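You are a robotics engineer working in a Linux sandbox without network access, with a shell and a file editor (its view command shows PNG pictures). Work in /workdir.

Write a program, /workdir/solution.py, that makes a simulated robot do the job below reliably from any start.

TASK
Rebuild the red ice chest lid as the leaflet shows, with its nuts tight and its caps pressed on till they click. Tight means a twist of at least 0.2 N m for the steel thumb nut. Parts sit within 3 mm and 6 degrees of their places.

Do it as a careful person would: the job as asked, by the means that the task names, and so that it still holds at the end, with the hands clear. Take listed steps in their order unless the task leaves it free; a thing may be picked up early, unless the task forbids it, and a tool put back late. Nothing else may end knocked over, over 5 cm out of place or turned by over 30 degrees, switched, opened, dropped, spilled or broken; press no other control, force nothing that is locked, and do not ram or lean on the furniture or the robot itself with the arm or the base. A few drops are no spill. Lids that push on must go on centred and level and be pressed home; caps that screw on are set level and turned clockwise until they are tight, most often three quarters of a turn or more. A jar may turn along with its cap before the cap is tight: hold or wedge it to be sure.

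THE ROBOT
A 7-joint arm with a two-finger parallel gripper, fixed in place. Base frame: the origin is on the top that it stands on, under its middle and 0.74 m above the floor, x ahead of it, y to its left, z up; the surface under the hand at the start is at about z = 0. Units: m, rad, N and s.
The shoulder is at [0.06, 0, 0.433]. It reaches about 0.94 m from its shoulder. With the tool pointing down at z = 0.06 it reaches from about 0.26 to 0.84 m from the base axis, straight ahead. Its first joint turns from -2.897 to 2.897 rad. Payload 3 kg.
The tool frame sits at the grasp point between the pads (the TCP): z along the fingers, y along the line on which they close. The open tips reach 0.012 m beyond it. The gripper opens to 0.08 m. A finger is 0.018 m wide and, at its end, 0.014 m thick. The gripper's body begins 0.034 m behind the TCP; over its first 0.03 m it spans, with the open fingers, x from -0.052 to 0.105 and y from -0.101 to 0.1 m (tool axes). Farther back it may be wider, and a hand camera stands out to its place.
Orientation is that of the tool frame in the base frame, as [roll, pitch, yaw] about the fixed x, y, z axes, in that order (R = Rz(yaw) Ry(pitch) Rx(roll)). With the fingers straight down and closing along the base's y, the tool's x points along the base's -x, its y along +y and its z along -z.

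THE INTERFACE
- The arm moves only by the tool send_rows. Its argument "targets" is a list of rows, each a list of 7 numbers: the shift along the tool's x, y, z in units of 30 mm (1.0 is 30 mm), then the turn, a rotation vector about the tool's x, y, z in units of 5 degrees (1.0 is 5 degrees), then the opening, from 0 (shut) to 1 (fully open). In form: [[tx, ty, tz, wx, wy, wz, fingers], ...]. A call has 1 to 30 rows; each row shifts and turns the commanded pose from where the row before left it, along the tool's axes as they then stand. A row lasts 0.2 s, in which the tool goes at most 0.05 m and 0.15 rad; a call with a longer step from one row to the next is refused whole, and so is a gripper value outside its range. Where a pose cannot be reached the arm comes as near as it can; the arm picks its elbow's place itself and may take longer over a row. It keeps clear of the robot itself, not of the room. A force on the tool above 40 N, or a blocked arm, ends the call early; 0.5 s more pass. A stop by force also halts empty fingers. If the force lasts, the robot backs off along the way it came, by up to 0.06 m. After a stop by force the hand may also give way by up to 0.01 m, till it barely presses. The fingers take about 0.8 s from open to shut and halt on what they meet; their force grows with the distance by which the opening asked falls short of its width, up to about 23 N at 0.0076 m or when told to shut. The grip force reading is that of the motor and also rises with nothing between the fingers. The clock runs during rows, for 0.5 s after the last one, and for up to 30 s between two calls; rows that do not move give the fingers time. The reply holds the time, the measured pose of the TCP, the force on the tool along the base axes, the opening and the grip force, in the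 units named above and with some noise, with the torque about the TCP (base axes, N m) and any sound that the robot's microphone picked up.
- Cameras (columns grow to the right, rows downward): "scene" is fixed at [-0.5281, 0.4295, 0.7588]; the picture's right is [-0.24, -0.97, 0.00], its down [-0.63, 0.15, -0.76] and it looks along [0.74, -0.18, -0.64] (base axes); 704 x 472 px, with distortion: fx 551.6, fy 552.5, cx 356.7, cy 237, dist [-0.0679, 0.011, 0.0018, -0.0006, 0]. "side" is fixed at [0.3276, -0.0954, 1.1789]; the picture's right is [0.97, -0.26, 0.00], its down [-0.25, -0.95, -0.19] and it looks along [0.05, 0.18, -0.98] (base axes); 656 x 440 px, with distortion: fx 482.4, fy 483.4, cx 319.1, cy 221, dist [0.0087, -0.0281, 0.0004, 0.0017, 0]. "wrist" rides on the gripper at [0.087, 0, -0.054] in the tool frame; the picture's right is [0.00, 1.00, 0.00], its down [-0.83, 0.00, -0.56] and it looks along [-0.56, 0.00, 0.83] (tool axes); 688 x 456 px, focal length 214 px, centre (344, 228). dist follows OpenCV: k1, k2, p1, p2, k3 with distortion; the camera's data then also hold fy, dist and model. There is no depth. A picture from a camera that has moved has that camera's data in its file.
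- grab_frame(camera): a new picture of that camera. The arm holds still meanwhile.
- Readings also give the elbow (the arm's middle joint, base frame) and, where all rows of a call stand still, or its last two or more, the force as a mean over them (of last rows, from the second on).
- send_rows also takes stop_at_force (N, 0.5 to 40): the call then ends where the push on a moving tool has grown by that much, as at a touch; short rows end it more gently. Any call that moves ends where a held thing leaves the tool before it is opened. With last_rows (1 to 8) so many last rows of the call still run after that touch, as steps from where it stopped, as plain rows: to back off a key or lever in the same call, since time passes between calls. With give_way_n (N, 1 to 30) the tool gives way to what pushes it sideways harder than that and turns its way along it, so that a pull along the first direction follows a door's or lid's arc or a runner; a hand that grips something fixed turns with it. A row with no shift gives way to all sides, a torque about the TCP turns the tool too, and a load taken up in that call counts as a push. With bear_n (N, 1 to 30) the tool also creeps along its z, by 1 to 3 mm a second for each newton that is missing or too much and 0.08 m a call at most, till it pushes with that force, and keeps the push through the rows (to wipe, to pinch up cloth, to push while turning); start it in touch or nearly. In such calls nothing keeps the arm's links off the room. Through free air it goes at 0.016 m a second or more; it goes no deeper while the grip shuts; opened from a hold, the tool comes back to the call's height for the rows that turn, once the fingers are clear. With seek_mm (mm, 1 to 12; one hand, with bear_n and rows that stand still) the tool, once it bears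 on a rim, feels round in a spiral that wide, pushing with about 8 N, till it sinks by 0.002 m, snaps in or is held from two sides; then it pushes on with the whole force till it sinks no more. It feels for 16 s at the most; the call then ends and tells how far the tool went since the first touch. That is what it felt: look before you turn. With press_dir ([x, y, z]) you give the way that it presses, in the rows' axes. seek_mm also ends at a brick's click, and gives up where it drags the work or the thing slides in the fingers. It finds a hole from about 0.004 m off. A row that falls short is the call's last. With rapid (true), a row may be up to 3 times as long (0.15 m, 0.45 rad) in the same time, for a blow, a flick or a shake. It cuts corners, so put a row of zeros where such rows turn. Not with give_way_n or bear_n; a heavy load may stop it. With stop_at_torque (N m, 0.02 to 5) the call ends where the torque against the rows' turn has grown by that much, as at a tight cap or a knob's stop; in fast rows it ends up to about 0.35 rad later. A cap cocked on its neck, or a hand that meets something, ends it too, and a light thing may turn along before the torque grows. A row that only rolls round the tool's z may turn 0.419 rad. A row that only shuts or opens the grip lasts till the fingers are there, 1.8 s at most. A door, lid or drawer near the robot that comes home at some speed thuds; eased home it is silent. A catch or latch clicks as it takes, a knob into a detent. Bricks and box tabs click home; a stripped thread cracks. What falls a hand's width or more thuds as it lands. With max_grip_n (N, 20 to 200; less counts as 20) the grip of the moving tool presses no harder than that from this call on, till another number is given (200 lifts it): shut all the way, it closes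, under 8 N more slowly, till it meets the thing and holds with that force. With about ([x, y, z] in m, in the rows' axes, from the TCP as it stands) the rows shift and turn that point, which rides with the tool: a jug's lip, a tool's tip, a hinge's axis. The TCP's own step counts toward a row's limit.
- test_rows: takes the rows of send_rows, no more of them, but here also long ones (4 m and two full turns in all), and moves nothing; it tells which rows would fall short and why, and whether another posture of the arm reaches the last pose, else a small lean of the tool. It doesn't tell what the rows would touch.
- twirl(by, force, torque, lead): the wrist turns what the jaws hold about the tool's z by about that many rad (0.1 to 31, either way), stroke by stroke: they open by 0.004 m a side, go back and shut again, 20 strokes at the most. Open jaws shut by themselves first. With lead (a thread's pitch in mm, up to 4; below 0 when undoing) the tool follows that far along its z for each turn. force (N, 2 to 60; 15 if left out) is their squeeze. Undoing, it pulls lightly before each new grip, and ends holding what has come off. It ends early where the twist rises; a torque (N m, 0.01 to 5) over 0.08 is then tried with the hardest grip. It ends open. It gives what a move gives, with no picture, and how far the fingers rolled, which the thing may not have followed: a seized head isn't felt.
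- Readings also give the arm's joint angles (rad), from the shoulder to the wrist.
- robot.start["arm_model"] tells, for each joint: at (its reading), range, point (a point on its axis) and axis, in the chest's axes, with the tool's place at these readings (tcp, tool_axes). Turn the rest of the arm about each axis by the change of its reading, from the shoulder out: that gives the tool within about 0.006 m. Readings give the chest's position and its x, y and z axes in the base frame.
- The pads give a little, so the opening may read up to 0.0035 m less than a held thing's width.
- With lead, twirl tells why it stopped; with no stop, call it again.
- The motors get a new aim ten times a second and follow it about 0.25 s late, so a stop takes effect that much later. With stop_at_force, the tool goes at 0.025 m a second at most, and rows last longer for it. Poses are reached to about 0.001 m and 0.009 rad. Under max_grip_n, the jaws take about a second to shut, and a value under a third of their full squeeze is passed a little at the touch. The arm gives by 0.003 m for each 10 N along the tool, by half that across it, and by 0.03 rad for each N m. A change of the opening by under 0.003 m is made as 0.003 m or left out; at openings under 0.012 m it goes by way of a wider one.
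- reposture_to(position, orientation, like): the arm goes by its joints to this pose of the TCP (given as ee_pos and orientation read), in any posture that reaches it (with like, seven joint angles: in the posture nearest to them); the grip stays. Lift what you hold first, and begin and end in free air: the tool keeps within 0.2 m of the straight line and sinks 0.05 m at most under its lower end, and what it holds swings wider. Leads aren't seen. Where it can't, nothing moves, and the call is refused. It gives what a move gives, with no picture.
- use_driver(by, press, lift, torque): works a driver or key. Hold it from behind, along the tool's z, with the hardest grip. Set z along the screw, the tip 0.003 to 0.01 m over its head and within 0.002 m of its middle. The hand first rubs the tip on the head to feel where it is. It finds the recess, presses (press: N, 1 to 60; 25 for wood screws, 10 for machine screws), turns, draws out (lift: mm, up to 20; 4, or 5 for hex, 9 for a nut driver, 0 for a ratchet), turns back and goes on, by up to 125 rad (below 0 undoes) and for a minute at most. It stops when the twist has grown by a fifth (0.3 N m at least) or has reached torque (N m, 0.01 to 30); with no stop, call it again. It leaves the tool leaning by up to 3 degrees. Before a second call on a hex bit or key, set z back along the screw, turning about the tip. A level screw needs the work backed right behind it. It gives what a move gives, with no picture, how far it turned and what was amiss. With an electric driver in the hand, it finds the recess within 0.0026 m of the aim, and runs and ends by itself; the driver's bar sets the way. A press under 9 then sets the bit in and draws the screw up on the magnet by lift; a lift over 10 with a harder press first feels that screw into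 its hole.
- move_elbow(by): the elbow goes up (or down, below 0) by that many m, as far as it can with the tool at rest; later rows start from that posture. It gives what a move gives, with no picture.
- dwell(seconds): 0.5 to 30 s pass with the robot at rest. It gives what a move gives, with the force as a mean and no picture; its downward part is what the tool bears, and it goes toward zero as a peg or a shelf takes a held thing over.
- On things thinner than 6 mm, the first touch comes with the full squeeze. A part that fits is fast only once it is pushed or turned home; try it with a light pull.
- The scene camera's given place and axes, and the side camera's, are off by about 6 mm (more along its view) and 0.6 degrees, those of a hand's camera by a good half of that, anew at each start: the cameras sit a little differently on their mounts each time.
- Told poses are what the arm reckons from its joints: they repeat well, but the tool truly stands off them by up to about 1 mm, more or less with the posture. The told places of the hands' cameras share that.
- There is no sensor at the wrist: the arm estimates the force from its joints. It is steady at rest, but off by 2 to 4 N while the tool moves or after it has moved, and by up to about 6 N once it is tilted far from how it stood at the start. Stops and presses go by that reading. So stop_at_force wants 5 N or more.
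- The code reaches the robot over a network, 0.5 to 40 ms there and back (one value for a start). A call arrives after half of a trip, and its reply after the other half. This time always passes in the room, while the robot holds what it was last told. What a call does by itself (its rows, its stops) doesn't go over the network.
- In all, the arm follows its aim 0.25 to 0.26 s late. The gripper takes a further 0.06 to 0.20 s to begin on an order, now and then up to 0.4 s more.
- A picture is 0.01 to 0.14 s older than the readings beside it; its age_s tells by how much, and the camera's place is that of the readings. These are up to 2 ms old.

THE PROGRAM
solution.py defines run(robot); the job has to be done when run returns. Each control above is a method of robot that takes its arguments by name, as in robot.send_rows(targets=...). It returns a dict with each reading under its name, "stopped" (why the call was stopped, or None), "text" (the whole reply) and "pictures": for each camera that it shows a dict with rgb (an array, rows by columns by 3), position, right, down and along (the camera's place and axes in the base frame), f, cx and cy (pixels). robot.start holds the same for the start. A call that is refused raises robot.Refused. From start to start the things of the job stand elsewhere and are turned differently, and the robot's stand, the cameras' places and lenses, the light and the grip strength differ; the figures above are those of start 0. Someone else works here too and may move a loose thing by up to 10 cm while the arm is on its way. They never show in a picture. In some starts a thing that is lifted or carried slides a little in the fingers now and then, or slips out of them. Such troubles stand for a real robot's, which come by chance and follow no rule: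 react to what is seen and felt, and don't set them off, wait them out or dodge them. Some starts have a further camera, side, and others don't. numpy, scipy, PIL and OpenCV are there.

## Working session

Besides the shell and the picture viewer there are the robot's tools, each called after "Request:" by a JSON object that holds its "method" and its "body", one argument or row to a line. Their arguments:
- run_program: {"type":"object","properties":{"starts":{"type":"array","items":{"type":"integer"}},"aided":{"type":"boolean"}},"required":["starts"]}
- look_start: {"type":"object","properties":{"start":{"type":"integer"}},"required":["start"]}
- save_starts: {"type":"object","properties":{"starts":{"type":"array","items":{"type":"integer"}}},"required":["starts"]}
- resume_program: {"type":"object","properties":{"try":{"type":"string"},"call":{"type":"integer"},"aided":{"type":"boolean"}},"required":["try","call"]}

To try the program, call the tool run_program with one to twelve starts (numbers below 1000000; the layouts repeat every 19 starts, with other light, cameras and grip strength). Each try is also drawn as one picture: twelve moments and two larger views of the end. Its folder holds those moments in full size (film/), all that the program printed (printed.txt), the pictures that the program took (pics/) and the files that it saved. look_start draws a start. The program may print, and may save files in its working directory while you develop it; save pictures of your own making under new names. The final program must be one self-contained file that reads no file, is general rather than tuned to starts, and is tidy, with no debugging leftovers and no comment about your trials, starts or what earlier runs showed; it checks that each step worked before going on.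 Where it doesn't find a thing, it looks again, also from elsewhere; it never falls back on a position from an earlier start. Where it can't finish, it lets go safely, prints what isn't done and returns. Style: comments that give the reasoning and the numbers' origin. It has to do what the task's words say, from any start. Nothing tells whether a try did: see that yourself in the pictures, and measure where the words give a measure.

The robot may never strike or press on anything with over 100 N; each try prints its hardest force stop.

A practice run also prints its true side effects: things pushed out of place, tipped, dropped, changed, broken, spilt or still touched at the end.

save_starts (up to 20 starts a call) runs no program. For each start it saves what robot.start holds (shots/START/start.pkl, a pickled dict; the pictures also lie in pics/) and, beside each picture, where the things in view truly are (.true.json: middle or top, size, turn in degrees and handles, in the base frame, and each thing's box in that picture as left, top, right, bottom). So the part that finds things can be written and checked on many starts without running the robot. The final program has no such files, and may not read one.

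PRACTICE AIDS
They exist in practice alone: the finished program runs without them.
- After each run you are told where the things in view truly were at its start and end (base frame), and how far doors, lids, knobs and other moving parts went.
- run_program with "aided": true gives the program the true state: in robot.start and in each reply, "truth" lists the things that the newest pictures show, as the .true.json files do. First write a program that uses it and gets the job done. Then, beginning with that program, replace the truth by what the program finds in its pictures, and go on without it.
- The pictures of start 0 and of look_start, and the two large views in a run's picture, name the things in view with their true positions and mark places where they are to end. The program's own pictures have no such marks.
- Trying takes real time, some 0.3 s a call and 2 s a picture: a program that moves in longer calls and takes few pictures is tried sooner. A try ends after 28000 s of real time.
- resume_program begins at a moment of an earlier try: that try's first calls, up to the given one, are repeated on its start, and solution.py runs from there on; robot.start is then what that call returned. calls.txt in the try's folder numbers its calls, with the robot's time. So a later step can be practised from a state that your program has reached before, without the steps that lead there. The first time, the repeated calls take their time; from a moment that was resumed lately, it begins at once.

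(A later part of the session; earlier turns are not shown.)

```bash
cd /workdir; cat dev/src/45_finding.py dev/src/50_bench.py
```

```text
@dataclass(eq=False)
class Part:
    kind: str
    pose: np.ndarray
    merit: float = 0.0   # how well it matched its pattern, 0 to 1

    def box(self, pad=0.0):
        return SHAPES[self.kind].box(self.pose, pad)


class Plan:
    """A stretch of table seen from above, merged from several views.

    Each view is thrown onto the levels of a part's top and bottom. What is not wood on both, in
    most views, is a footprint; gloss and knots in the wood move from view to view and drop out.
    """

    CELL = 2 * MM

    def __init__(self, views, frame, low, high, deck_colour, screens):
        """`screens` are boxes that may stand between the cameras and the table."""
        self.views, self.frame, self.low, self.deck_colour = views, frame, np.array(low), deck_colour
        x, y = np.meshgrid(*[np.arange(a, b, self.CELL) for a, b in zip(low, high)])
        self.ground = carry(frame, np.stack([x, y, 0 * x], -1))
        self.free = np.ones(x.shape, np.uint8)
        self.masks, self.weights = [view.table_mask(screens) for view in views], []
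        for view in views:   # near and steep views count most
            distance = np.linalg.norm(self.ground - view.eye, axis=-1)
            self.weights.append((view.eye[2] / distance ** 2) ** 2 * (distance < 0.55))

    def exclude(self, box):
        paint(self.free, (carry(inverse(self.frame), box.corners())[:, :2] - self.low) / self.CELL, 0)

    def merge(self, images, levels):
        """The weighted mean over the views of the least value on the levels; 0.25 where unseen."""
        total, weight = 0.25e-3, 1e-3
        for view, image, mask, share in zip(self.views, images, self.masks, self.weights):
            pixels = [view.project(self.ground + (0, 0, z)) for z in levels]
            share = share * np.min([sample(mask, place) for place in pixels], 0)
            total = total + share * np.min([sample(image, place) for place in pixels], 0)
            weight = weight + share
        return (total / weight).astype(np.float32)

    def footprints(self, kind):
        red, green, blue = self.deck_colour
        if "foam" in kind:   # log(blue / red) lies 0.6 above the deck's on foam, and below it on wood
            likeness = [(view.blueness - np.log(blue / red) - 0.1) / 0.2 for view in self.views]
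        else:                # log(red / green) lies 0.3 (gloss) to 0.6 above the deck's on wood
            likeness = [(np.log(red / green) + 0.28 - view.redness) / 0.16 for view in self.views]
        return self.merge([np.clip(image, 0, 1).astype(np.float32) for image in likeness], LEVELS[kind])

    def pattern(self, kind, yaw):
        """A footprint (sum 1) with a 6 mm ring round it (sum -1)."""
        shape = SHAPES[kind]
        half = int(shape.radius / self.CELL) + 6
        fine = np.zeros((4 * (2 * half + 1),) * 2, np.uint8)
        for solid in shape.solids:
            paint(fine, 4 * (carry(turn(z=yaw), solid.corners)[:, :2] / self.CELL + half) + 1.5, 1)
        ring = cv2.dilate(fine, cv2.getStructuringElement(cv2.MORPH_ELLIPSE, (25, 25))) - fine
        inside, ring = (cv2.resize(image.astype(np.float32), None, fx=0.25, fy=0.25, interpolation=cv2.INTER_AREA)
                        for image in (fine, ring))
        return inside / inside.sum() - ring / ring.sum()

    def match(self, kind, yaws):
        """For each cell the best score of the kind's pattern, and its turn."""
        image = self.footprints(kind) * self.free
        scores = np.array([cv2.filter2D(image, -1, self.pattern(kind, yaw), borderType=cv2.BORDER_REPLICATE)
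                           for yaw in yaws])
        return scores.max(0), yaws[scores.argmax(0)]

    def best(self, kind, scores, yaws):
        cell = np.unravel_index((scores * self.free).argmax(), scores.shape)
        x, y = self.low + np.array(cell[::-1]) * self.CELL
        return Part(kind, self.frame @ level(x, y, yaws[cell]), scores[cell] * self.free[cell])

    def parts(self):
        """All that looks like a part. Large ones go first, as a small pattern also fits their corners."""
        found = []
        for rivals in RIVALS:
            step = (3 if rivals == ("liner",) else 7.5) * DEG
            matches = {kind: self.match(kind, np.arange(0, PERIOD[kind] + 0.01, step)) for kind in rivals}
            while True:
                part = max((self.best(kind, *matches[kind]) for kind in rivals), key=lambda part: part.merit)
                if part.merit < 0.42:   # real parts score 0.55 to 0.9
                    break
                found.append(part)
                self.exclude(part.box(3 * MM))
        return found


# ---------------------------------------------------------------------------
# What stands where, and the looks that find it out.
# ---------------------------------------------------------------------------

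LEAFLET_LEAN = turn(x=60 * DEG)
LEAFLET_SIZE = (0.21, 0.306)   # half its width, and its length up the slope


class Bench:
    """The state of the workplace. Its frame is the nest's, with y pointing away from the robot."""

    CELL = 5 * MM
    LINE = np.arange(-0.9, 0.9, CELL)   # the cells' places along either axis

    def __init__(self):
        self.frame = None
        self.nest = None       # the shell's pose between its cleats
        self.shell = None
        self.leaflet = None    # the middle of its lower edge
        self.wood = None       # the cells that have been seen as bare table
        self.bounds = None     # how far the table has been seen to reach: right, near, far
        self.loose = []        # parts on the table
        self.mounted = []      # parts on the shell, with poses in the shell's frame
        self.phantoms = []     # what looked like a part from afar, but not from close by

    def discard(self, part):
        self.loose.remove(part)
        self.phantoms.append(part)

    def settle(self, shell, views, paleness):
        """Begin the bench anew from the shell's pose."""
        self.nest = self.shell = self.frame = shell
        if carry(inverse(shell), [(*AXIS, 0)])[0, 1] > 0:
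            self.frame = shell @ turn(z=np.pi)
        self.wood = None
        self.see_table(views, paleness)

    def wood_in(self, view, paleness):
        """The cells that a view shows as wood, which is much redder than the pale things."""
        x, y = np.meshgrid(self.LINE, self.LINE)
        pixels = view.project(carry(self.frame, np.stack([x, y, 0 * x], -1)))
        wood = sample(view.redness * view.clear, pixels) > paleness + 0.28
        return binary_erosion(wood, iterations=1 + int(view.doubt / self.CELL))

    def see_table(self, views, paleness):
        """Extend the table's known bounds by the rows and columns that hold 10 cm of wood."""
        self.wood = np.any([self.wood_in(view, paleness) for view in views]
                           + [self.wood] * (self.wood is not None), 0)
        self.bounds = []
        for axis, side in ((0, 1), (1, -1), (1, 1)):
            lacking = (self.wood.sum(axis) * self.CELL < 0.1) & (side * self.LINE > 0.3)
            self.bounds.append(side * np.abs(self.LINE[lacking]).min(initial=0.9))

    def is_bare(self, point, radius):
        """Whether the table has been seen all round a point."""
        column, row = (carry(inverse(self.frame), [point])[0, :2] - self.LINE[0]) / self.CELL
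        side = 2 * int(radius / self.CELL) + 1
        return cv2.getRectSubPix(self.wood.astype(np.float32), (side, side), (column, row)).mean() > 0.6

    def furniture(self):
        """What the arm keeps off besides the job: walls, leaflets and the neighbouring job.

        Walls stand where the table ends, behind and to the right. Until the leaflet
        has been seen it may be 8 cm along and 3 cm across from its place behind the nest. The
        neighbouring job fills the table from 0.4 m left of the nest's middle on.
        """
        right, _, far = self.bounds
        behind, (half, length) = self.frame @ shift(y=0.236), LEAFLET_SIZE
        stand, along, across = (behind, 0.08, 0.03) if self.leaflet is None else (self.leaflet, 0, 0)
        return [Box((-half - along, 0, -0.2), (half + along, length, across), stand @ LEAFLET_LEAN, 8 * MM),
                Box((-0.8, 0, -0.2), (-0.29, length, 0.015), behind @ LEAFLET_LEAN),
                Box((-1.2, -0.15, 0), (-0.4, 0.3, 0.045), self.frame),
                Box((-1.2, -0.15, 0), (-0.46, 0.3, 0.2), self.frame),
                Box((-2, far, 0), (2, 2, 2), self.frame, 5 * MM),
                Box((right, -2, 0), (2, 2, 2), self.frame, 5 * MM)]

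    def cleats(self):
        """The four strips of the nest, 12 mm high."""
        ends = [((-45, 99, 0), (45, 114, 12)), ((149, -38, 0), (164, 38, 12))]
        return [Box(np.array(low) * MM, np.array(high) * MM, self.nest @ turn(z=yaw))
                for (low, high), yaw in product(ends, (0, np.pi))]

    def shell_boxes(self):
        boxes = [Box(SHELL_SIZE * (-1, -1, 0), SHELL_SIZE, self.shell)]
        boxes += [Box((*xy, DECK), (*xy, STUD_TOP - 3 * MM), self.shell, 3 * MM) for xy in (*STUDS, *POSTS)]
        return boxes + self.mounted_boxes()

    def mounted_boxes(self):
        return [Box(solid.corners.min(0), solid.corners.max(0), self.shell @ part.pose)
                for part in self.mounted for solid in SHAPES[part.kind].solids]

    def obstacles(self, but=None):
        if self.shell is None:
            return []
        loose = [part.box(2 * MM) for part in self.loose if part is not but]
        return self.furniture() + self.cleats() + self.shell_boxes() + loose

    def shell_edges(self, view, pose):
        """The deck's rim and the rims of its empty pockets, as far as they show."""
        rows = np.concatenate([RIM] + POCKET_RIMS)
        cover = [Box(-box.half, box.half, box.frame, 2 * MM) for box in self.mounted_boxes()]
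        return rows[view.shows(carry(pose, rows[:, 0]), STAND + cover)]

    def find_leaflet(self, views, deck_colour):
        """Place the leaflet by its footprint, then more closely by the edges of its white sheet."""
        plan = Plan(views, self.frame, (-0.34, 0.16), (0.32, 0.46), deck_colour, STAND)
        found = plan.best("leaflet", *plan.match("leaflet", np.arange(-6, 7) * DEG))
        half, length = LEAFLET_SIZE
        rows = along_outline(oblong(-half, half, 0, length), 0, 0.012)[0] @ LEAFLET_LEAN[:3, :3].T
        rows = rows[rows[:, 0, 2] < 0.12]
        near = [view for view in views if apart(view.pose, found.pose) < 0.5]
        fit = EdgeFit(near, lambda view, pose: rows[view.shows(carry(pose, rows[:, 0]), STAND)],
                      found.pose, (0.04, 0.005, 0, 0, 0, 1.5 * DEG), bright=True)
        if fit.count > 30 and apart(fit.pose, self.frame @ shift(y=0.236)) < 0.1:
            self.leaflet = fit.pose
        found.pose, found.merit = fit.pose, fit.support
        return found

    def parts_in(self, views, deck_colour, low=None, high=None):
        """The parts that the views show on the table, or on a stretch of it."""
        right, near, far = self.bounds
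        low = np.maximum((-0.39, near), (-1, -1) if low is None else low)
        high = np.minimum((right, far), (1, 1) if high is None else high)
        screens = STAND + self.furniture() + self.shell_boxes()[:1] + self.mounted_boxes()
        plan = Plan(views, self.frame, low, high, deck_colour, screens)
        for box in self.cleats() + self.shell_boxes()[:1] + self.mounted_boxes():
            plan.exclude(box)
        parts = plan.parts()
        for part, phantom in product(parts, self.phantoms):
            if apart(part.pose, phantom.pose) < 8 * MM:
                part.merit /= 2
        return parts


class Eyes:
    """Aims the hand camera and keeps the bench up to date."""

    def __init__(self, arm, bench):
        self.arm, self.bench = arm, bench
        self.lens = Camera(arm.robot.start["pictures"]["wrist"])   # in the tool frame
        self.lens.pose = inverse(arm.pose) @ self.lens.pose
        self.mount = np.eye(4)
        self.deck_colour = np.array([125.0, 110.0, 90.0])   # beige; measured once the shell is found

    @property
    def paleness(self):
        return np.log(self.deck_colour[0] / self.deck_colour[1])

    def snap(self, held=()):
        picture = self.arm.robot.grab_frame(camera="wrist")["pictures"]["wrist"]
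        return View(picture, self.mount, past_hand(self.lens, self.arm.opening, held), doubt=0.0)

    def aims(self, target, distances, tilts=(0, 20, -20, 40), rows=(130, 210)):
        """Tool poses that show the target in the picture's middle column, from all sides."""
        poses = []
        for distance, tilt, row, yaw in product(distances, tilts, rows, np.arange(0, 360, 30)):
            ray = self.lens.pose[:3, :3] @ unit(np.array([0, (row - self.lens.centre[1]) / self.lens.focal[1], 1]))
            poses.append(shift(*target) @ turn(z=yaw * DEG) @ DOWN @ turn(y=tilt * DEG)
                         @ shift(*-(self.lens.eye + distance * ray)))
        return np.array(poses)

    def sharpness(self, poses, points):
        """For each tool pose and each point on a level face, the pixels to a millimetre; 0 if unseen."""
        clear = cv2.erode(past_hand(self.lens, self.arm.opening), np.ones((25, 25), np.uint8), borderValue=0)
        local = carry(np.linalg.inv(poses), points)
        seen = sample(clear, self.lens.project(local)) > 0
        eyes = carry(poses, [self.lens.eye])[:, 0]
        for box in STAND + (self.bench.furniture() if self.bench.shell is not None else []):
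            seen &= ~box.hides(eyes[:, None], points)
        distance = np.linalg.norm(points - eyes[:, None], axis=-1)
        steep = np.maximum(eyes[:, None, 2] - points[:, 2], 0) / distance
        return seen * self.lens.focal[0] * MM / distance * np.sqrt(steep)

    def look(self, poses, worth):
        """Take a picture from the worthiest of the poses that the arm can take with 12 mm to spare."""
        boxes = [Box(-box.half, box.half, box.frame, box.pad + 0.012) for box in self.bench.obstacles()]
        usable = (worth > 0) & (self.arm.hand_gap(poses, self.arm.opening, boxes, self.arm.load) > 6 * MM)
        order = [i for i in np.argsort(-worth) if usable[i]]
        for first in range(0, min(len(order), 320), 16):
            batch = order[first:first + 16]
            postures, costs = self.arm.postures(poses[batch][:, None], self.arm.opening, boxes, self.arm.load)
            gain = worth[batch] / worth[order[0]] - 0.15 * costs
            for k in [k for k in np.argsort(-gain) if np.isfinite(costs[k])][:3]:
                try:
                    self.arm.travel(poses[batch[k]], postures[k])
                except Trouble:
                    continue
                return self.snap()
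        return None

    def look_anew(self, target, points, distance, before):
        """A picture of the points round a target, from another side than the views `before`."""
        poses = self.aims(target, (distance, distance + 0.04))
        worth = np.minimum(self.sharpness(poses, points), 1.2).mean(1)
        for view in before:
            turned = wrap(np.array([heading(pose) for pose in poses]) - heading(self.tool_of(view)))
            worth *= np.clip(np.abs(turned), 0.1, 1.3)
        return self.look(poses, worth)

    def tool_of(self, view):
        return view.told @ inverse(self.lens.pose)

    # -- the shell --

    def find_shell(self):
        """Guess from the first pictures; where that misleads, add some from high above and guess again."""
        pictures = self.arm.robot.start["pictures"]
        views = [View(picture, clear=past_hand(self.lens, WIDE) if camera == "wrist" else None)
                 for camera, picture in pictures.items()]
        inward = np.append(AXIS + unit(self.arm.pose[:2, 3] - AXIS) * 0.33, 0.38)
        for again in range(3):
            for guess in shell_guesses(views)[:1 + again]:
                if self.study_shell(guess, views):
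                    return
            for yaw in np.arange(again * 45, 360, 90) * DEG:
                poses = np.array([shift(*inward) @ turn(z=yaw + more) @ DOWN for more in (0, 0.3, -0.3)])
                views += filter(None, [self.look(poses, np.ones(3))])
        raise Trouble("the lid shell was not found")

    def study_shell(self, guess, views):
        """Look at the shell from five sides, which also calibrates the camera's mount."""
        bench, matches, close, taken = self.bench, [], [], []
        bench.settle(guess, views, self.paleness)
        rims = np.concatenate([RIM[::4]] + [rim[::4] for rim in POCKET_RIMS])[:, 0]
        for distance in (0.26, 0.17, 0.15, 0.17, 0.15):
            view = self.look_anew((*bench.shell[:2, 3], DECK), carry(bench.shell, rims), distance, taken)
            if view is None:
                continue
            taken.append(view)
            # Before the first calibration the camera's distance is uncertain too: try three.
            starts = [(0, (8 * MM, 8 * MM, 4 * MM, 0.005, 0.005, 2 * DEG))] if matches else [
                (z, (0.025, 0.025, 4 * MM, 0.005, 0.005, 5 * DEG)) for z in (-7 * MM, 0, 7 * MM)]
            fit = max((EdgeFit([view], bench.shell_edges, shift(z=z) @ bench.shell, spread, bright=True)
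                       for z, spread in starts), key=lambda fit: fit.support)
            note("study", round(fit.support, 2), fit.count)
            if fit.support < 0.7 or fit.count < 60:
                views.append(view)
                if not matches:
                    return False
                continue
            matches += fit.matches
            close.append(view)
            self.mount, bench.shell = calibrate(matches, self.mount, bench.shell)
            for view in close:
                view.pose = view.told @ self.mount
            bench.settle(bench.shell, views + close, self.paleness)
        if len(close) < 3:
            return False
        bench.nest = bench.shell = self.hinge_side_out(close)
        self.views = close
        ribs = carry(bench.shell, lattice((-0.059, 0, 0.059), np.linspace(-0.06, 0.06, 7), (DECK,)))
        self.deck_colour = np.median([colour for view in close for colour in
                                      sample(view.rgb, view.project(ribs)[None])[0][view.shows(ribs, STAND)]], axis=0)
        return True

    def hinge_side_out(self, views):
        """Turn the shell's frame half round if its studs and pins stand where plain deck should be."""
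        patch = lattice(np.arange(-5, 6) * MM, np.arange(-5, 6) * MM, (DECK,))
        marks = [(x + pin, y, 0) for (x, y), pin in product(STUDS, (-18 * MM, 0, 18 * MM))]
        roughness = []
        for pose in (self.bench.shell, self.bench.shell @ turn(z=np.pi)):
            patches = [(view, carry(pose, patch + mark)) for view, mark in product(views, marks)]
            greens = [sample(view.rgb, view.project(points)[None])[0, :, 1] for view, points in patches
                      if view.shows(points, STAND).all()]
            roughness.append(np.median([green.std() / green.mean() for green in greens] or [0]))
        return self.bench.shell @ turn(z=np.pi * (roughness[1] > roughness[0]))

    # -- the table --

    def table_points(self, cell):
        """Points of the table, between the neighbouring job and the walls, that the arm might reach."""
        right, near, far = self.bench.bounds
        points = carry(self.bench.frame, lattice(np.arange(-0.36, right - 0.02, cell),
                                                 np.arange(near + 0.02, far - 0.02, cell), (0.01,)))
        taken = np.any([box.distance(points) < 0 for box in STAND + self.bench.furniture() + self.bench.shell_boxes()], 0)
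        return points[~taken & (np.linalg.norm(points[:, :2] - AXIS, axis=1) < 0.95)]

    def cover(self, views, enough=0.5):
        """Add pictures until they show all of the table with `enough` pixels to a millimetre."""
        points = self.table_points(0.04)
        poses = np.concatenate([self.aims(target, (0.3,), (0, -20, 30), (170,))[k % 2::2]
                                for k, target in enumerate(self.table_points(0.12))])
        poses = poses[self.arm.hand_gap(poses, self.arm.opening, self.bench.obstacles()) > 0.02]
        covers, wanted = self.sharpness(poses, points) > enough, np.ones(len(points), bool)
        while len(views) < 24:
            for view in views:
                wanted &= self.sharpness(self.tool_of(view)[None], points)[0] < 0.95 * enough
            worth = (covers & wanted).sum(1).astype(float)
            view = self.look(poses, worth * (worth >= 2))
            if view is None:
                break
            views.append(view)
            self.bench.see_table([view], self.paleness)

    def survey(self, views):
        """List all loose parts. Once the leaflet is placed, more of the table is known to be open."""
        self.cover(views)
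        if self.bench.leaflet is None:
            self.bench.find_leaflet(views, self.deck_colour)
            self.cover(views)
        self.bench.loose = self.bench.parts_in(views, self.deck_colour)
        note("survey", len(views), [(p.kind, p.pose[:2, 3].round(3).tolist(), round(float(p.merit), 2)) for p in self.bench.loose])

    def search(self, place, radius=0.13):
        """List anew the parts round a place; by default as far as someone may have moved one."""
        bench, views = self.bench, []
        points = self.table_points(0.02)
        points = points[np.linalg.norm(points[:, :2] - place[:2], axis=1) < radius]
        for distance in (0.22, 0.22, 0.18):
            views += filter(None, [self.look_anew((*place[:2], 0), points, distance, views)])
        middle = carry(inverse(bench.frame), [place])[0, :2]
        found = bench.parts_in(views, self.deck_colour, middle - radius - 0.16, middle + radius + 0.16)

        def near(part):
            return np.linalg.norm(part.pose[:2, 3] - place[:2]) < radius

        bench.loose = [part for part in bench.loose if not near(part)] + [part for part in found if near(part)]
        note("search", place, len(views), [(p.kind, p.pose[:2, 3].round(3).tolist(), round(float(p.merit), 2)) for p in found if near(p)])
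```

```bash
cd /workdir; cat dev/src/60_hands.py dev/src/70_job.py
```

```text
# ---------------------------------------------------------------------------
# Picking parts up and setting them down.
# ---------------------------------------------------------------------------

@dataclass(eq=False)
class Grip:
    pose: np.ndarray    # the tool in the part's frame
    axis: np.ndarray    # the normal of the gripped faces, in the part's frame
    width: float
    span: float         # the width that the open fingers have to straddle
    price: float        # 0 for the best; under 1 for upright ones
    style: tuple        # the same for grips that differ only by a turn about a round part


def grip_at(x, y, tips, yaw, width, price, tilt=0, roll=0):
    """A grip whose lowest fingertip corner is `tips` above the part's underside (mm and degrees)."""
    attitude = turn(z=yaw * DEG) @ DOWN @ turn(y=tilt * DEG) @ turn(x=roll * DEG)
    span = (width + 30 * abs(np.sin(roll * DEG))) * MM
    lowest = carry(attitude, lattice((-FINGER, FINGER), (-span / 2 - 0.02, span / 2 + 0.02), (TIP,)))[:, 2].min()
    price += (1 + abs(tilt) / 40 + abs(roll) / 12) * bool(tilt or roll)
    return Grip(shift(x * MM, y * MM, tips * MM - lowest) @ attitude, turn(z=yaw * DEG)[:3, 1], width * MM, span, price,
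                (tips, tilt, roll))


def grips_for(kind):
    """Upright grips first. Leaning ones reach beside the stand, the leaflet or at full stretch."""
    tilts, across, along = (0, 15, -15, 30, 43), (90, -90), (0, 180)
    if "foam" in kind:
        # 12 mm of the block between the pads, which is as much as will stand proud of the deck.
        reach = 20 if kind == "long foam" else 10
        grips = [grip_at(0, y, 17, yaw, 41, abs(y) / 60, tilt)
                 for y, yaw, tilt in product((0, -reach, reach), across, tilts)]
        grips += [grip_at(0, y, 2, yaw, 41, abs(y) / 60, tilt, roll)
                  for y, yaw, tilt, roll in product((0, -reach, reach), across, (0, 25), (-15, 15, -25, 25))]
        if kind == "short foam":
            grips += [grip_at(0, 0, 17, yaw, 64, 0.3, tilt) for yaw, tilt in product(along, tilts)]
        return grips
    if kind in ("hinge", "latch"):
        # By the ends of the row of holes, so that a push on the stud cannot tip the plate.
        length, side = (50, 1) if kind == "hinge" else (52, -1)
        grips = [grip_at(0, side * y, 1.5, yaw, length, y / 12, tilt) for y, yaw, tilt in product((1, 9), across, tilts)]
        crosswise = ((0, 3.5, 33), (-18, 9, 44), (18, 9, 44)) if kind == "hinge" else ((0, -11, 48),)
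        return grips + [grip_at(x, y, 1.5, yaw, width, 1.5, tilt)
                        for (x, y, width), yaw, tilt in product(crosswise, along, tilts)]
    if kind == "liner":
        return [grip_at(x, 0, 16.5, yaw, 17.4, abs(x) / 30, tilt) for x, yaw, tilt in product((0, -15, 15), along, tilts)]
    # At 9 mm the fingertips stay above the latch's hook beside a nut, and the liner's back beside a cap.
    return [grip_at(0, 0, 9, yaw, 24 if kind == "nut" else 17.5, 0, tilt) for yaw, tilt in product(range(0, 360, 15), tilts)]


def in_hand(part_pose, tool, grip):
    """The part's pose in the tool frame once the pads have centred it and lie flat on it."""
    pose = inverse(tool) @ part_pose
    middle, axis = carry(pose, [grip.pose[:3, 3]])[0], pose[:3, :3] @ grip.axis
    swing = np.cross(axis, (0, np.sign(axis[1]), 0))
    swing = unit(swing) * np.arcsin(np.linalg.norm(swing))
    return shift(middle[0], 0, middle[2]) @ turn(*swing) @ shift(*-middle) @ pose


def part_edges(kind, screens=()):
    """For EdgeFit: the edges of a part that show in a view."""
    def edges(view, pose):
        rows = SHAPES[kind].edges(carry(inverse(pose), [view.eye])[0])
        return rows[view.shows(carry(pose, rows[:, 0]), screens)]
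    return edges


def fit_part(views, kind, pose, doubt, screens=()):
    """Fit a part that lies flat within `doubt` of a pose."""
    swing = min(10 * DEG, doubt / SHAPES[kind].radius) if PERIOD[kind] else 0
    return EdgeFit(views, part_edges(kind, STAND + list(screens)), pose, (doubt, doubt, 0, 0, 0, swing))


class Hands:
    """Takes and leaves parts, and knows what is held."""

    HOVER = 0.075   # this far back from a grip, the part is in the middle of the hand's picture
    TOUCH = 6       # N; the force reading wanders by up to 4 N while the arm moves

    def __init__(self, arm, bench, eyes):
        self.arm, self.bench, self.eyes = arm, bench, eyes
        self.held = None     # a Part whose pose is in the tool frame
        self.grip = None

    def hold(self, part):
        self.held, self.arm.load = part, NOTHING
        if part is not None:
            box = part.box()
            axes = [np.linspace(-half, half, 2 + int(half / 0.008)) for half in box.half - 3 * MM]
            centres = carry(box.frame, lattice(*axes))
            self.arm.load = np.c_[centres, np.full(len(centres), 4 * MM)]

    def feels(self, kind, grip):
        """Whether the shut fingers have the part: hard ones stop them, foam pushes back with 2 N."""
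        if "foam" in kind:
            return self.arm.reading["gripper_force"] > 0.8 and self.arm.opening < grip.width + 2 * MM
        return abs(self.arm.opening + 1 * MM - grip.width) < 4 * MM

    def carefully(self, stopped):
        if stopped or not self.feels(self.held.kind, self.grip):
            raise Trouble(f"a move with the {self.held.kind} went wrong: {stopped or 'it left the fingers'}")

    # -- picking --

    def plan_pick(self, part, grips):
        """The cheapest way to one of the grips as (cost, grip, opening, hover pose, posture), or None."""
        boxes, best = self.bench.obstacles(but=part), None
        for level_of_price in sorted({int(grip.price) for grip in grips}):
            for room, penalty in ((14 * MM, 0), (6 * MM, 0.5)):
                for span in {grip.span for grip in grips if int(grip.price) == level_of_price}:
                    some = [grip for grip in grips if int(grip.price) == level_of_price and grip.span == span]
                    opening = min(WIDE, span + room)
                    ways = [[part.pose @ grip.pose @ shift(z=-back) for back in (self.HOVER, 0.03, 0)] for grip in some]
                    postures, costs = self.arm.postures(ways, opening, boxes)
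                    gaps = self.arm.hand_gap(np.array(ways)[:, -1], opening, boxes, table=False)
                    costs += penalty + np.array([grip.price for grip in some]) + 100 * np.maximum(0, 0.008 - gaps)
                    k = costs.argmin()
                    if np.isfinite(costs[k]) and (best is None or costs[k] < best[0]):
                        best = (costs[k], some[k], opening, ways[k][0], postures[k])
                if best:
                    return best
        return None

    def inspect(self, part, view):
        """Measure a part in a close view, and try the kinds that it may have been taken for."""
        rivals = next(group for group in RIVALS if part.kind in group)
        ways = (0, np.pi) if PERIOD[part.kind] > np.pi else (0,)
        middle = part.box().frame
        fits = {(kind, way): fit_part([view], kind, middle @ turn(z=way) @ inverse(SHAPES[kind].box(np.eye(4)).frame)
                                      @ shift(z=SHAPES[kind].height / 2 - SHAPES[part.kind].height / 2), 6 * MM)
                for kind, way in product(rivals, ways)}
        (kind, _), fit = max(fits.items(), key=lambda item: item[1].support)
        note("inspect", part.kind, {k: (round(f.support, 2), f.count) for k, f in fits.items()}, (fit.pose[:3, 3] - part.pose[:3, 3]) / MM)
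        if fit.support < 0.45 or fit.count < 15:
            self.bench.discard(part)
            raise Missing(f"the {part.kind} is not where it was seen", part.pose)
        part.kind, part.pose, part.merit = kind, fit.pose, 1.0

    def pick(self, part, plan):
        """Look once more from above the part, take it and lift it. Gives whether it was as planned."""
        arm, (_, grip, opening, hover, posture) = self.arm, plan
        arm.set_fingers(opening)
        arm.travel(hover, posture)
        kind, pose = part.kind, part.pose
        self.inspect(part, self.eyes.snap())
        goal = part.pose @ grip.pose
        if (part.kind != kind or differ(part.pose, pose) > 0.04
                or arm.hand_gap(goal[None], opening, self.bench.obstacles(but=part))[0] < -1.5 * MM):
            return False
        stopped = arm.move(goal @ shift(z=-0.025)) or arm.move(goal, stop_at_force=self.TOUCH)
        if stopped and np.linalg.norm(arm.pose[:3, 3] - goal[:3, 3]) > 2 * MM:
            raise Missing(f"the fingers met something on the way down to the {kind}", part.pose)
        # Hard parts get the full grip; foam is only pinched, so that it keeps its shape.
        arm.set_fingers(grip.width - 5 * MM if "foam" in kind else 0)
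        if not self.feels(kind, grip):
            width = arm.opening
            arm.set_fingers(opening)
            raise Missing(f"the fingers closed to {width / MM:.0f} mm on the {kind}", part.pose)
        self.bench.loose.remove(part)
        self.grip = grip
        self.hold(Part(kind, in_hand(part.pose, arm.pose, grip)))
        self.eyes.snap() #DEV
        self.carefully(arm.move(shift(z=4 * MM) @ arm.aim, shift(z=4 * MM) @ arm.aim @ shift(z=-0.05)))
        return True

    # -- setting down --

    def plan_place(self, places, held_pose, opening, height):
        """The cheapest of several poses for the held part as (cost, pose, hover pose, posture), or None."""
        ways = [[shift(z=up) @ place @ inverse(held_pose) for up in (height, 0)] for place in places]
        postures, costs = self.arm.postures(ways, opening, self.bench.obstacles())
        k = costs.argmin()
        return (costs[k], places[k], ways[k][0], postures[k]) if np.isfinite(costs[k]) else None

    def let_go(self, room=6 * MM, rise=0.05):
        """Open a little and draw back along the fingers."""
        self.arm.set_fingers(self.grip.width + room)
        self.hold(None)
        self.arm.move(self.arm.aim @ shift(z=-rise))

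    def put_aside(self):
        """Set the held part down on the nearest free spot where an upright hand has room for it."""
        arm, bench, kind = self.arm, self.bench, self.held.kind
        radius = SHAPES[kind].radius
        spots = self.eyes.table_points(0.03) * (1, 1, 0)
        room = np.min([box.distance(spots + (0, 0, 0.01)) for box in bench.obstacles()], 0)
        cramped = np.min([box.distance(spots + (0, 0, 0.08)) for box in bench.furniture() + STAND], 0)
        reach = np.linalg.norm(spots[:, :2] - AXIS, axis=1)
        price = (np.linalg.norm(spots[:, :2] - arm.pose[:2, 3], axis=1) + 10 * np.maximum(0, radius + 0.03 - room)
                 + 10 * np.maximum(0, 0.125 - cramped) + 10 * np.maximum(0, np.abs(reach - 0.48) - 0.18))
        upright = [grip for grip in grips_for(kind) if grip.price < 1]
        for k in [k for k in np.argsort(price) if room[k] > radius + 0.008 and bench.is_bare(spots[k], radius)][:12]:
            places = [level(*spots[k, :2], yaw) for yaw in np.arange(0, 360, 30) * DEG]
            plan = self.plan_place(places, self.held.pose, self.grip.width + 8 * MM, 0.05)
            if plan and self.plan_pick(Part(kind, plan[1]), upright):
                _, place, hover, posture = plan
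                arm.travel(hover, posture)
                arm.move(shift(z=-1 * MM) @ place @ inverse(self.held.pose), stop_at_force=self.TOUCH)
                self.carefully(None)
                bench.loose.append(Part(kind, place, 1.0))
                return self.let_go(8 * MM)
        raise Trouble(f"no free spot for the {kind}")


# ---------------------------------------------------------------------------
# The leaflet's steps.
# ---------------------------------------------------------------------------

PLATE_TOP = DECK + 8 * MM    # of a hinge leaf or the latch catch on the deck
FLANGE_TOP = DECK + 4 * MM   # of the liner's ends
PITCH = 1 * MM               # of the studs' thread
THREAD = 5.7 * MM            # a nut that rests on its stud has this far to go

# The leaflet's order, with each part's seat in the shell's frame.
STEPS = ([Part("long foam" if length > 0.08 else "short foam", shift(x, 0, POCKET_FLOOR)) for x, length in POCKETS]
         + [Part(kind, shift(*stud, DECK)) for kind, stud in zip(("hinge", "hinge", "latch"), STUDS)]
         + [Part("nut", shift(*stud, PLATE_TOP)) for stud in STUDS]
         + [Part("liner", shift(z=DECK))]
         + [Part("cap", shift(*post, FLANGE_TOP)) for post in POSTS])
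# Foam and caps are let go this far above their seats, and then pressed home with the fingertips.
SHORT_OF_SEAT = {"long foam": 3.5 * MM, "short foam": 3.5 * MM, "cap": 3 * MM}


class Job:
    def __init__(self, robot):
        self.bench = Bench()
        self.arm = Arm(robot, self.bench.obstacles)
        self.eyes = Eyes(self.arm, self.bench)
        self.hands = Hands(self.arm, self.bench, self.eyes)

    def look_round(self):
        self.eyes.find_shell()
        self.eyes.survey(self.eyes.views)

    # -- planning --

    def places(self, seat):
        """The poses in which a part may be let go at its seat."""
        pose = self.bench.shell @ seat.pose @ shift(z=SHORT_OF_SEAT.get(seat.kind, 0))
        return [pose @ turn(z=yaw) for yaw in np.arange(0, 2 * np.pi - 0.01, PERIOD[seat.kind] or 15 * DEG)]

    def plan_mount(self, seat, held_pose, grip):
        return self.hands.plan_place(self.places(seat), held_pose, grip.width + 5 * MM, 0.05)

    def fitting(self, seat, grips):
        """Those grips from which the seat can be reached. Only an upright hand can turn a nut."""
        known = {}
        for grip in grips:
            key = grip if PERIOD[seat.kind] else grip.style
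            if key not in known:
                known[key] = (seat.kind != "nut" or grip.price < 1) and self.plan_mount(seat, inverse(grip.pose), grip)
        return [grip for grip in grips if known[grip if PERIOD[seat.kind] else grip.style]]

    def candidates(self, kind):
        """The likeliest parts of a kind; failing those, unchecked ones that may have been taken amiss."""
        bench, rivals = self.bench, next(group for group in RIVALS if kind in group)
        parts = sorted([part for part in bench.loose if part.kind == kind], key=lambda part: -part.merit)
        parts = parts[:NEEDED[kind] - sum(part.kind == kind for part in bench.mounted)]
        return parts or [part for part in bench.loose if part.kind in rivals and part.merit < 1]

    # -- fetching --

    def fetch(self, seat):
        """Get a part for the seat into the hand, in a grip from which it can be mounted."""
        hands, fitting = self.hands, self.fitting(seat, grips_for(seat.kind))
        for _ in range(8):
            parts = self.candidates(seat.kind)
            if not parts:
                raise Missing(f"no {seat.kind} is known")
            plans = [(plan, part) for part in parts if part.kind == seat.kind and (plan := hands.plan_pick(part, fitting))]
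            plans = plans or [(plan, part) for part in parts if (plan := hands.plan_pick(part, grips_for(part.kind)))]
            if not plans:
                raise Trouble(f"no {seat.kind} can be reached")
            plan, part = min(plans, key=lambda item: item[0][0])
            if part.kind != seat.kind:
                self.arm.travel(*plan[3:])
                hands.inspect(part, self.eyes.snap())
            elif hands.pick(part, plan):
                if plan[1] in fitting:
                    return
                hands.put_aside()
        raise Trouble(f"the {seat.kind} could not be taken")

    # -- mounting --

    def follow_shell(self, view):
        """The shell has a millimetre of play, so it is measured anew in each close view."""
        bench = self.bench
        fit = EdgeFit([view], bench.shell_edges, bench.shell, (1.5 * MM, 1.5 * MM, 0.5 * MM, 0, 0, 0.7 * DEG), bright=True)
        note("shell", round(fit.support, 2), fit.count, fit.change * fit.spread / MM, fit.doubt / MM)
        if fit.support > 0.7 and fit.count > 20:
            bench.shell = shift(z=-fit.pose[2, 3]) @ fit.pose

    def line_up(self, seat):
        """Bring the held part over its seat. Gives the tool's pose in which it is to be let go."""
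        arm, bench, hands = self.arm, self.bench, self.hands
        plan = self.plan_mount(seat, hands.held.pose, hands.grip)
        if plan is None:
            raise Trouble(f"the {seat.kind}'s seat is out of reach")
        _, place, hover, posture = plan
        place = inverse(bench.shell) @ place
        arm.travel(hover, posture)
        hands.carefully(None)
        self.follow_shell(self.eyes.snap([carry(hands.held.pose, solid.corners) for solid in SHAPES[seat.kind].solids]))
        return bench.shell @ place @ inverse(hands.held.pose)

    def lower(self, goal, first_touch, beyond=1.5 * MM):
        """Go down from just above the height of the first touch; gives how far above `goal` it ends."""
        arm = self.arm
        self.hands.carefully(arm.move(shift(z=first_touch + 4 * MM) @ goal, step=0.015))
        arm.move(shift(z=-beyond) @ goal, step=0.003, stop_at_force=Hands.TOUCH)
        self.hands.carefully(None)
        note("down", (arm.pose[:3, 3] - goal[:3, 3]) / MM, Rotation.from_matrix((inverse(goal) @ arm.pose)[:3, :3]).as_rotvec() / DEG)
        return arm.pose[2, 3] - goal[2, 3]

    def feel_home(self, goal, force):
        """Feel round in a spiral until the part sinks; gives how far above `goal` it ends."""
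        arm = self.arm
        arm.call("send_rows", targets=[[0] * 6 + [arm.fingers / WIDE]] * 5, bear_n=force, seek_mm=3,
                 press_dir=(-arm.pose[2, :3]).tolist())
        arm.aim = arm.pose
        self.hands.carefully(None)
        note("felt", (arm.pose[:3, 3] - goal[:3, 3]) / MM)
        return arm.pose[2, 3] - goal[2, 3]

    def press(self, top, force, beyond, opening=0.0):
        """Press on a point with the fingertips; gives how far above it they end."""
        arm = self.arm
        lowest = np.array([-FINGER * np.clip(arm.aim[2, 0] / 0.1, -1, 1), 0, TIP])
        goal = shift(*(top - carry(arm.aim, [lowest])[0])) @ arm.aim
        arm.set_fingers(opening)
        arm.move(shift(z=8 * MM) @ goal)
        arm.move(shift(z=-beyond) @ goal, step=0.002, stop_at_force=force)
        note("pressed", (arm.pose[:3, 3] - goal[:3, 3]) / MM)
        return arm.pose[2, 3] - goal[2, 3]

    def turning_room(self, goal, opening):
        """How far the hand can roll back and forth round a nut, 290 degrees in all at most."""
        arm, step, ends = self.arm, 10 * DEG, []
        for way in (-1, 1):
            angles = way * step * np.arange(1, 31)
            poses = np.array([goal @ turn(z=angle) for angle in angles])
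            count = np.argmin(np.append(arm.hand_gap(poses, opening, self.bench.obstacles()) > 0, False))
            low, high = 0, count + 1   # the robot knows best where its joints and its body stop it
            while high - low > 1:
                middle = count if high > count else (low + high) // 2
                low, high = (middle, high) if arm.can_roll(way * (middle + 0.5) * step) else (low, middle)
            ends.append(way * low * step)
        excess = max(0, ends[1] - ends[0] - 290 * DEG)
        return ends[0] + excess / 2, ends[1] - excess / 2

    def screw_down(self, goal):
        """Turn the nut stroke by stroke until the twist at the wrist shows that it is tight."""
        arm, hands = self.arm, self.hands
        opening, start = hands.grip.width + 8 * MM, arm.aim
        hands.hold(None)
        arm.set_fingers(opening)
        back, forth = self.turning_room(goal, opening)
        note("room", back / DEG, forth / DEG)
        if forth - back < 25 * DEG:
            raise Trouble("the hand has no room to turn the nut")
        angle, turns = 0.0, 0.0

        def roll_to(target, sink=0.0, **options):
            nonlocal angle
            stopped = arm.roll(target - angle, sink, **options)
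            if stopped:   # rows turn one way only, so the angle lies between the two ends
                low = min(angle, target) - 0.3
                target = low + (heading(inverse(start) @ arm.aim) - low) % (2 * np.pi)
            angle = target
            return stopped

        for least in (THREAD / PITCH + 1, THREAD / PITCH + 2.5, THREAD / PITCH + 4):
            for _ in range(100):
                arm.set_fingers(opening)
                roll_to(back, arm.aim[2, 3] - goal[2, 3] - max(THREAD - turns * PITCH, 1 * MM))
                arm.set_fingers(0)
                if abs(arm.opening - hands.grip.width) > 4 * MM:
                    raise Missing("the nut came off its stud", goal)
                before = angle
                stopped = roll_to(forth, stop_at_torque=0.3)
                turns += (angle - before) / (2 * np.pi)
                if turns > least or (stopped and turns > least - 1.7):
                    break
            arm.set_fingers(opening)
            roll_to((back + forth) / 2)
            arm.call("twirl", by=0.4, force=25, torque=0.21, lead=PITCH / MM)
            arm.aim, arm.fingers = arm.pose, arm.opening
            angle += wrap(heading(inverse(start) @ arm.aim) - angle)
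            note("turns", turns)
            if arm.heard("rose to the torque"):
                return
        say("a nut did not show its twist")

    def install(self, seat):
        arm, hands = self.arm, self.hands
        goal = self.line_up(seat)
        top = carry(self.bench.shell @ seat.pose, [(0, 0, SHAPES[seat.kind].height)])[0]
        if "foam" in seat.kind:
            self.lower(goal, 14.5 * MM, 0)
            hands.let_go(4 * MM, 0.02)
            self.press(top, Hands.TOUCH, 2 * MM, 0.02)
        elif seat.kind == "nut":
            if self.lower(goal, 9 * MM) > THREAD + 1.5 * MM:
                self.feel_home(goal, 8)
            self.screw_down(goal)
        elif seat.kind == "cap":
            if self.lower(goal, 6 * MM, 0) > 2 * MM:
                self.feel_home(goal, 8)
            hands.let_go(5 * MM, 0.02)
            self.press(top, 25, 10 * MM)
        else:
            if self.lower(goal, 17 * MM) > 1.5 * MM and self.feel_home(goal, 10) > 8 * MM:
                raise Trouble(f"the {seat.kind} did not go onto its pins")
            hands.let_go(rise=0.02)
        arm.move(shift(z=0.02) @ arm.aim, shift(z=0.02) @ arm.aim @ shift(z=-0.035))
        self.bench.mounted.append(seat)
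        view = self.eyes.snap()
        self.follow_shell(view)
        pose = self.bench.shell @ seat.pose
        fit = fit_part([view], seat.kind, pose, 3 * MM)
        note("verify", seat.kind, round(fit.support, 2), fit.count, (inverse(pose) @ fit.pose)[:2, 3] / MM, heading(inverse(pose) @ fit.pose) / DEG)

    def recover(self, trouble):
        """Get the hand free and empty, and look for whatever has gone astray."""
        arm, hands, lost = self.arm, self.hands, getattr(trouble, "place", None)
        if hands.held and not hands.feels(hands.held.kind, hands.grip):
            lost = arm.pose @ hands.held.pose
            hands.hold(None)
        if arm.pose[2, 3] < 0.1:
            arm.move(arm.aim @ shift(z=-0.05))
        if hands.held:
            hands.put_aside()
        elif lost is not None:
            arm.set_fingers(WIDE)
            self.eyes.search(lost[:3, 3])
        elif isinstance(trouble, Missing):
            arm.set_fingers(WIDE)
            self.eyes.survey([])

    def mount(self, seat):
        trouble = None
        for _ in range(8):
            try:
                if trouble:
                    self.recover(trouble)
                self.fetch(seat)
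                return self.install(seat)
            except Trouble as caught:
                trouble = caught
                say(f"{trouble}; trying again")
        raise trouble
```

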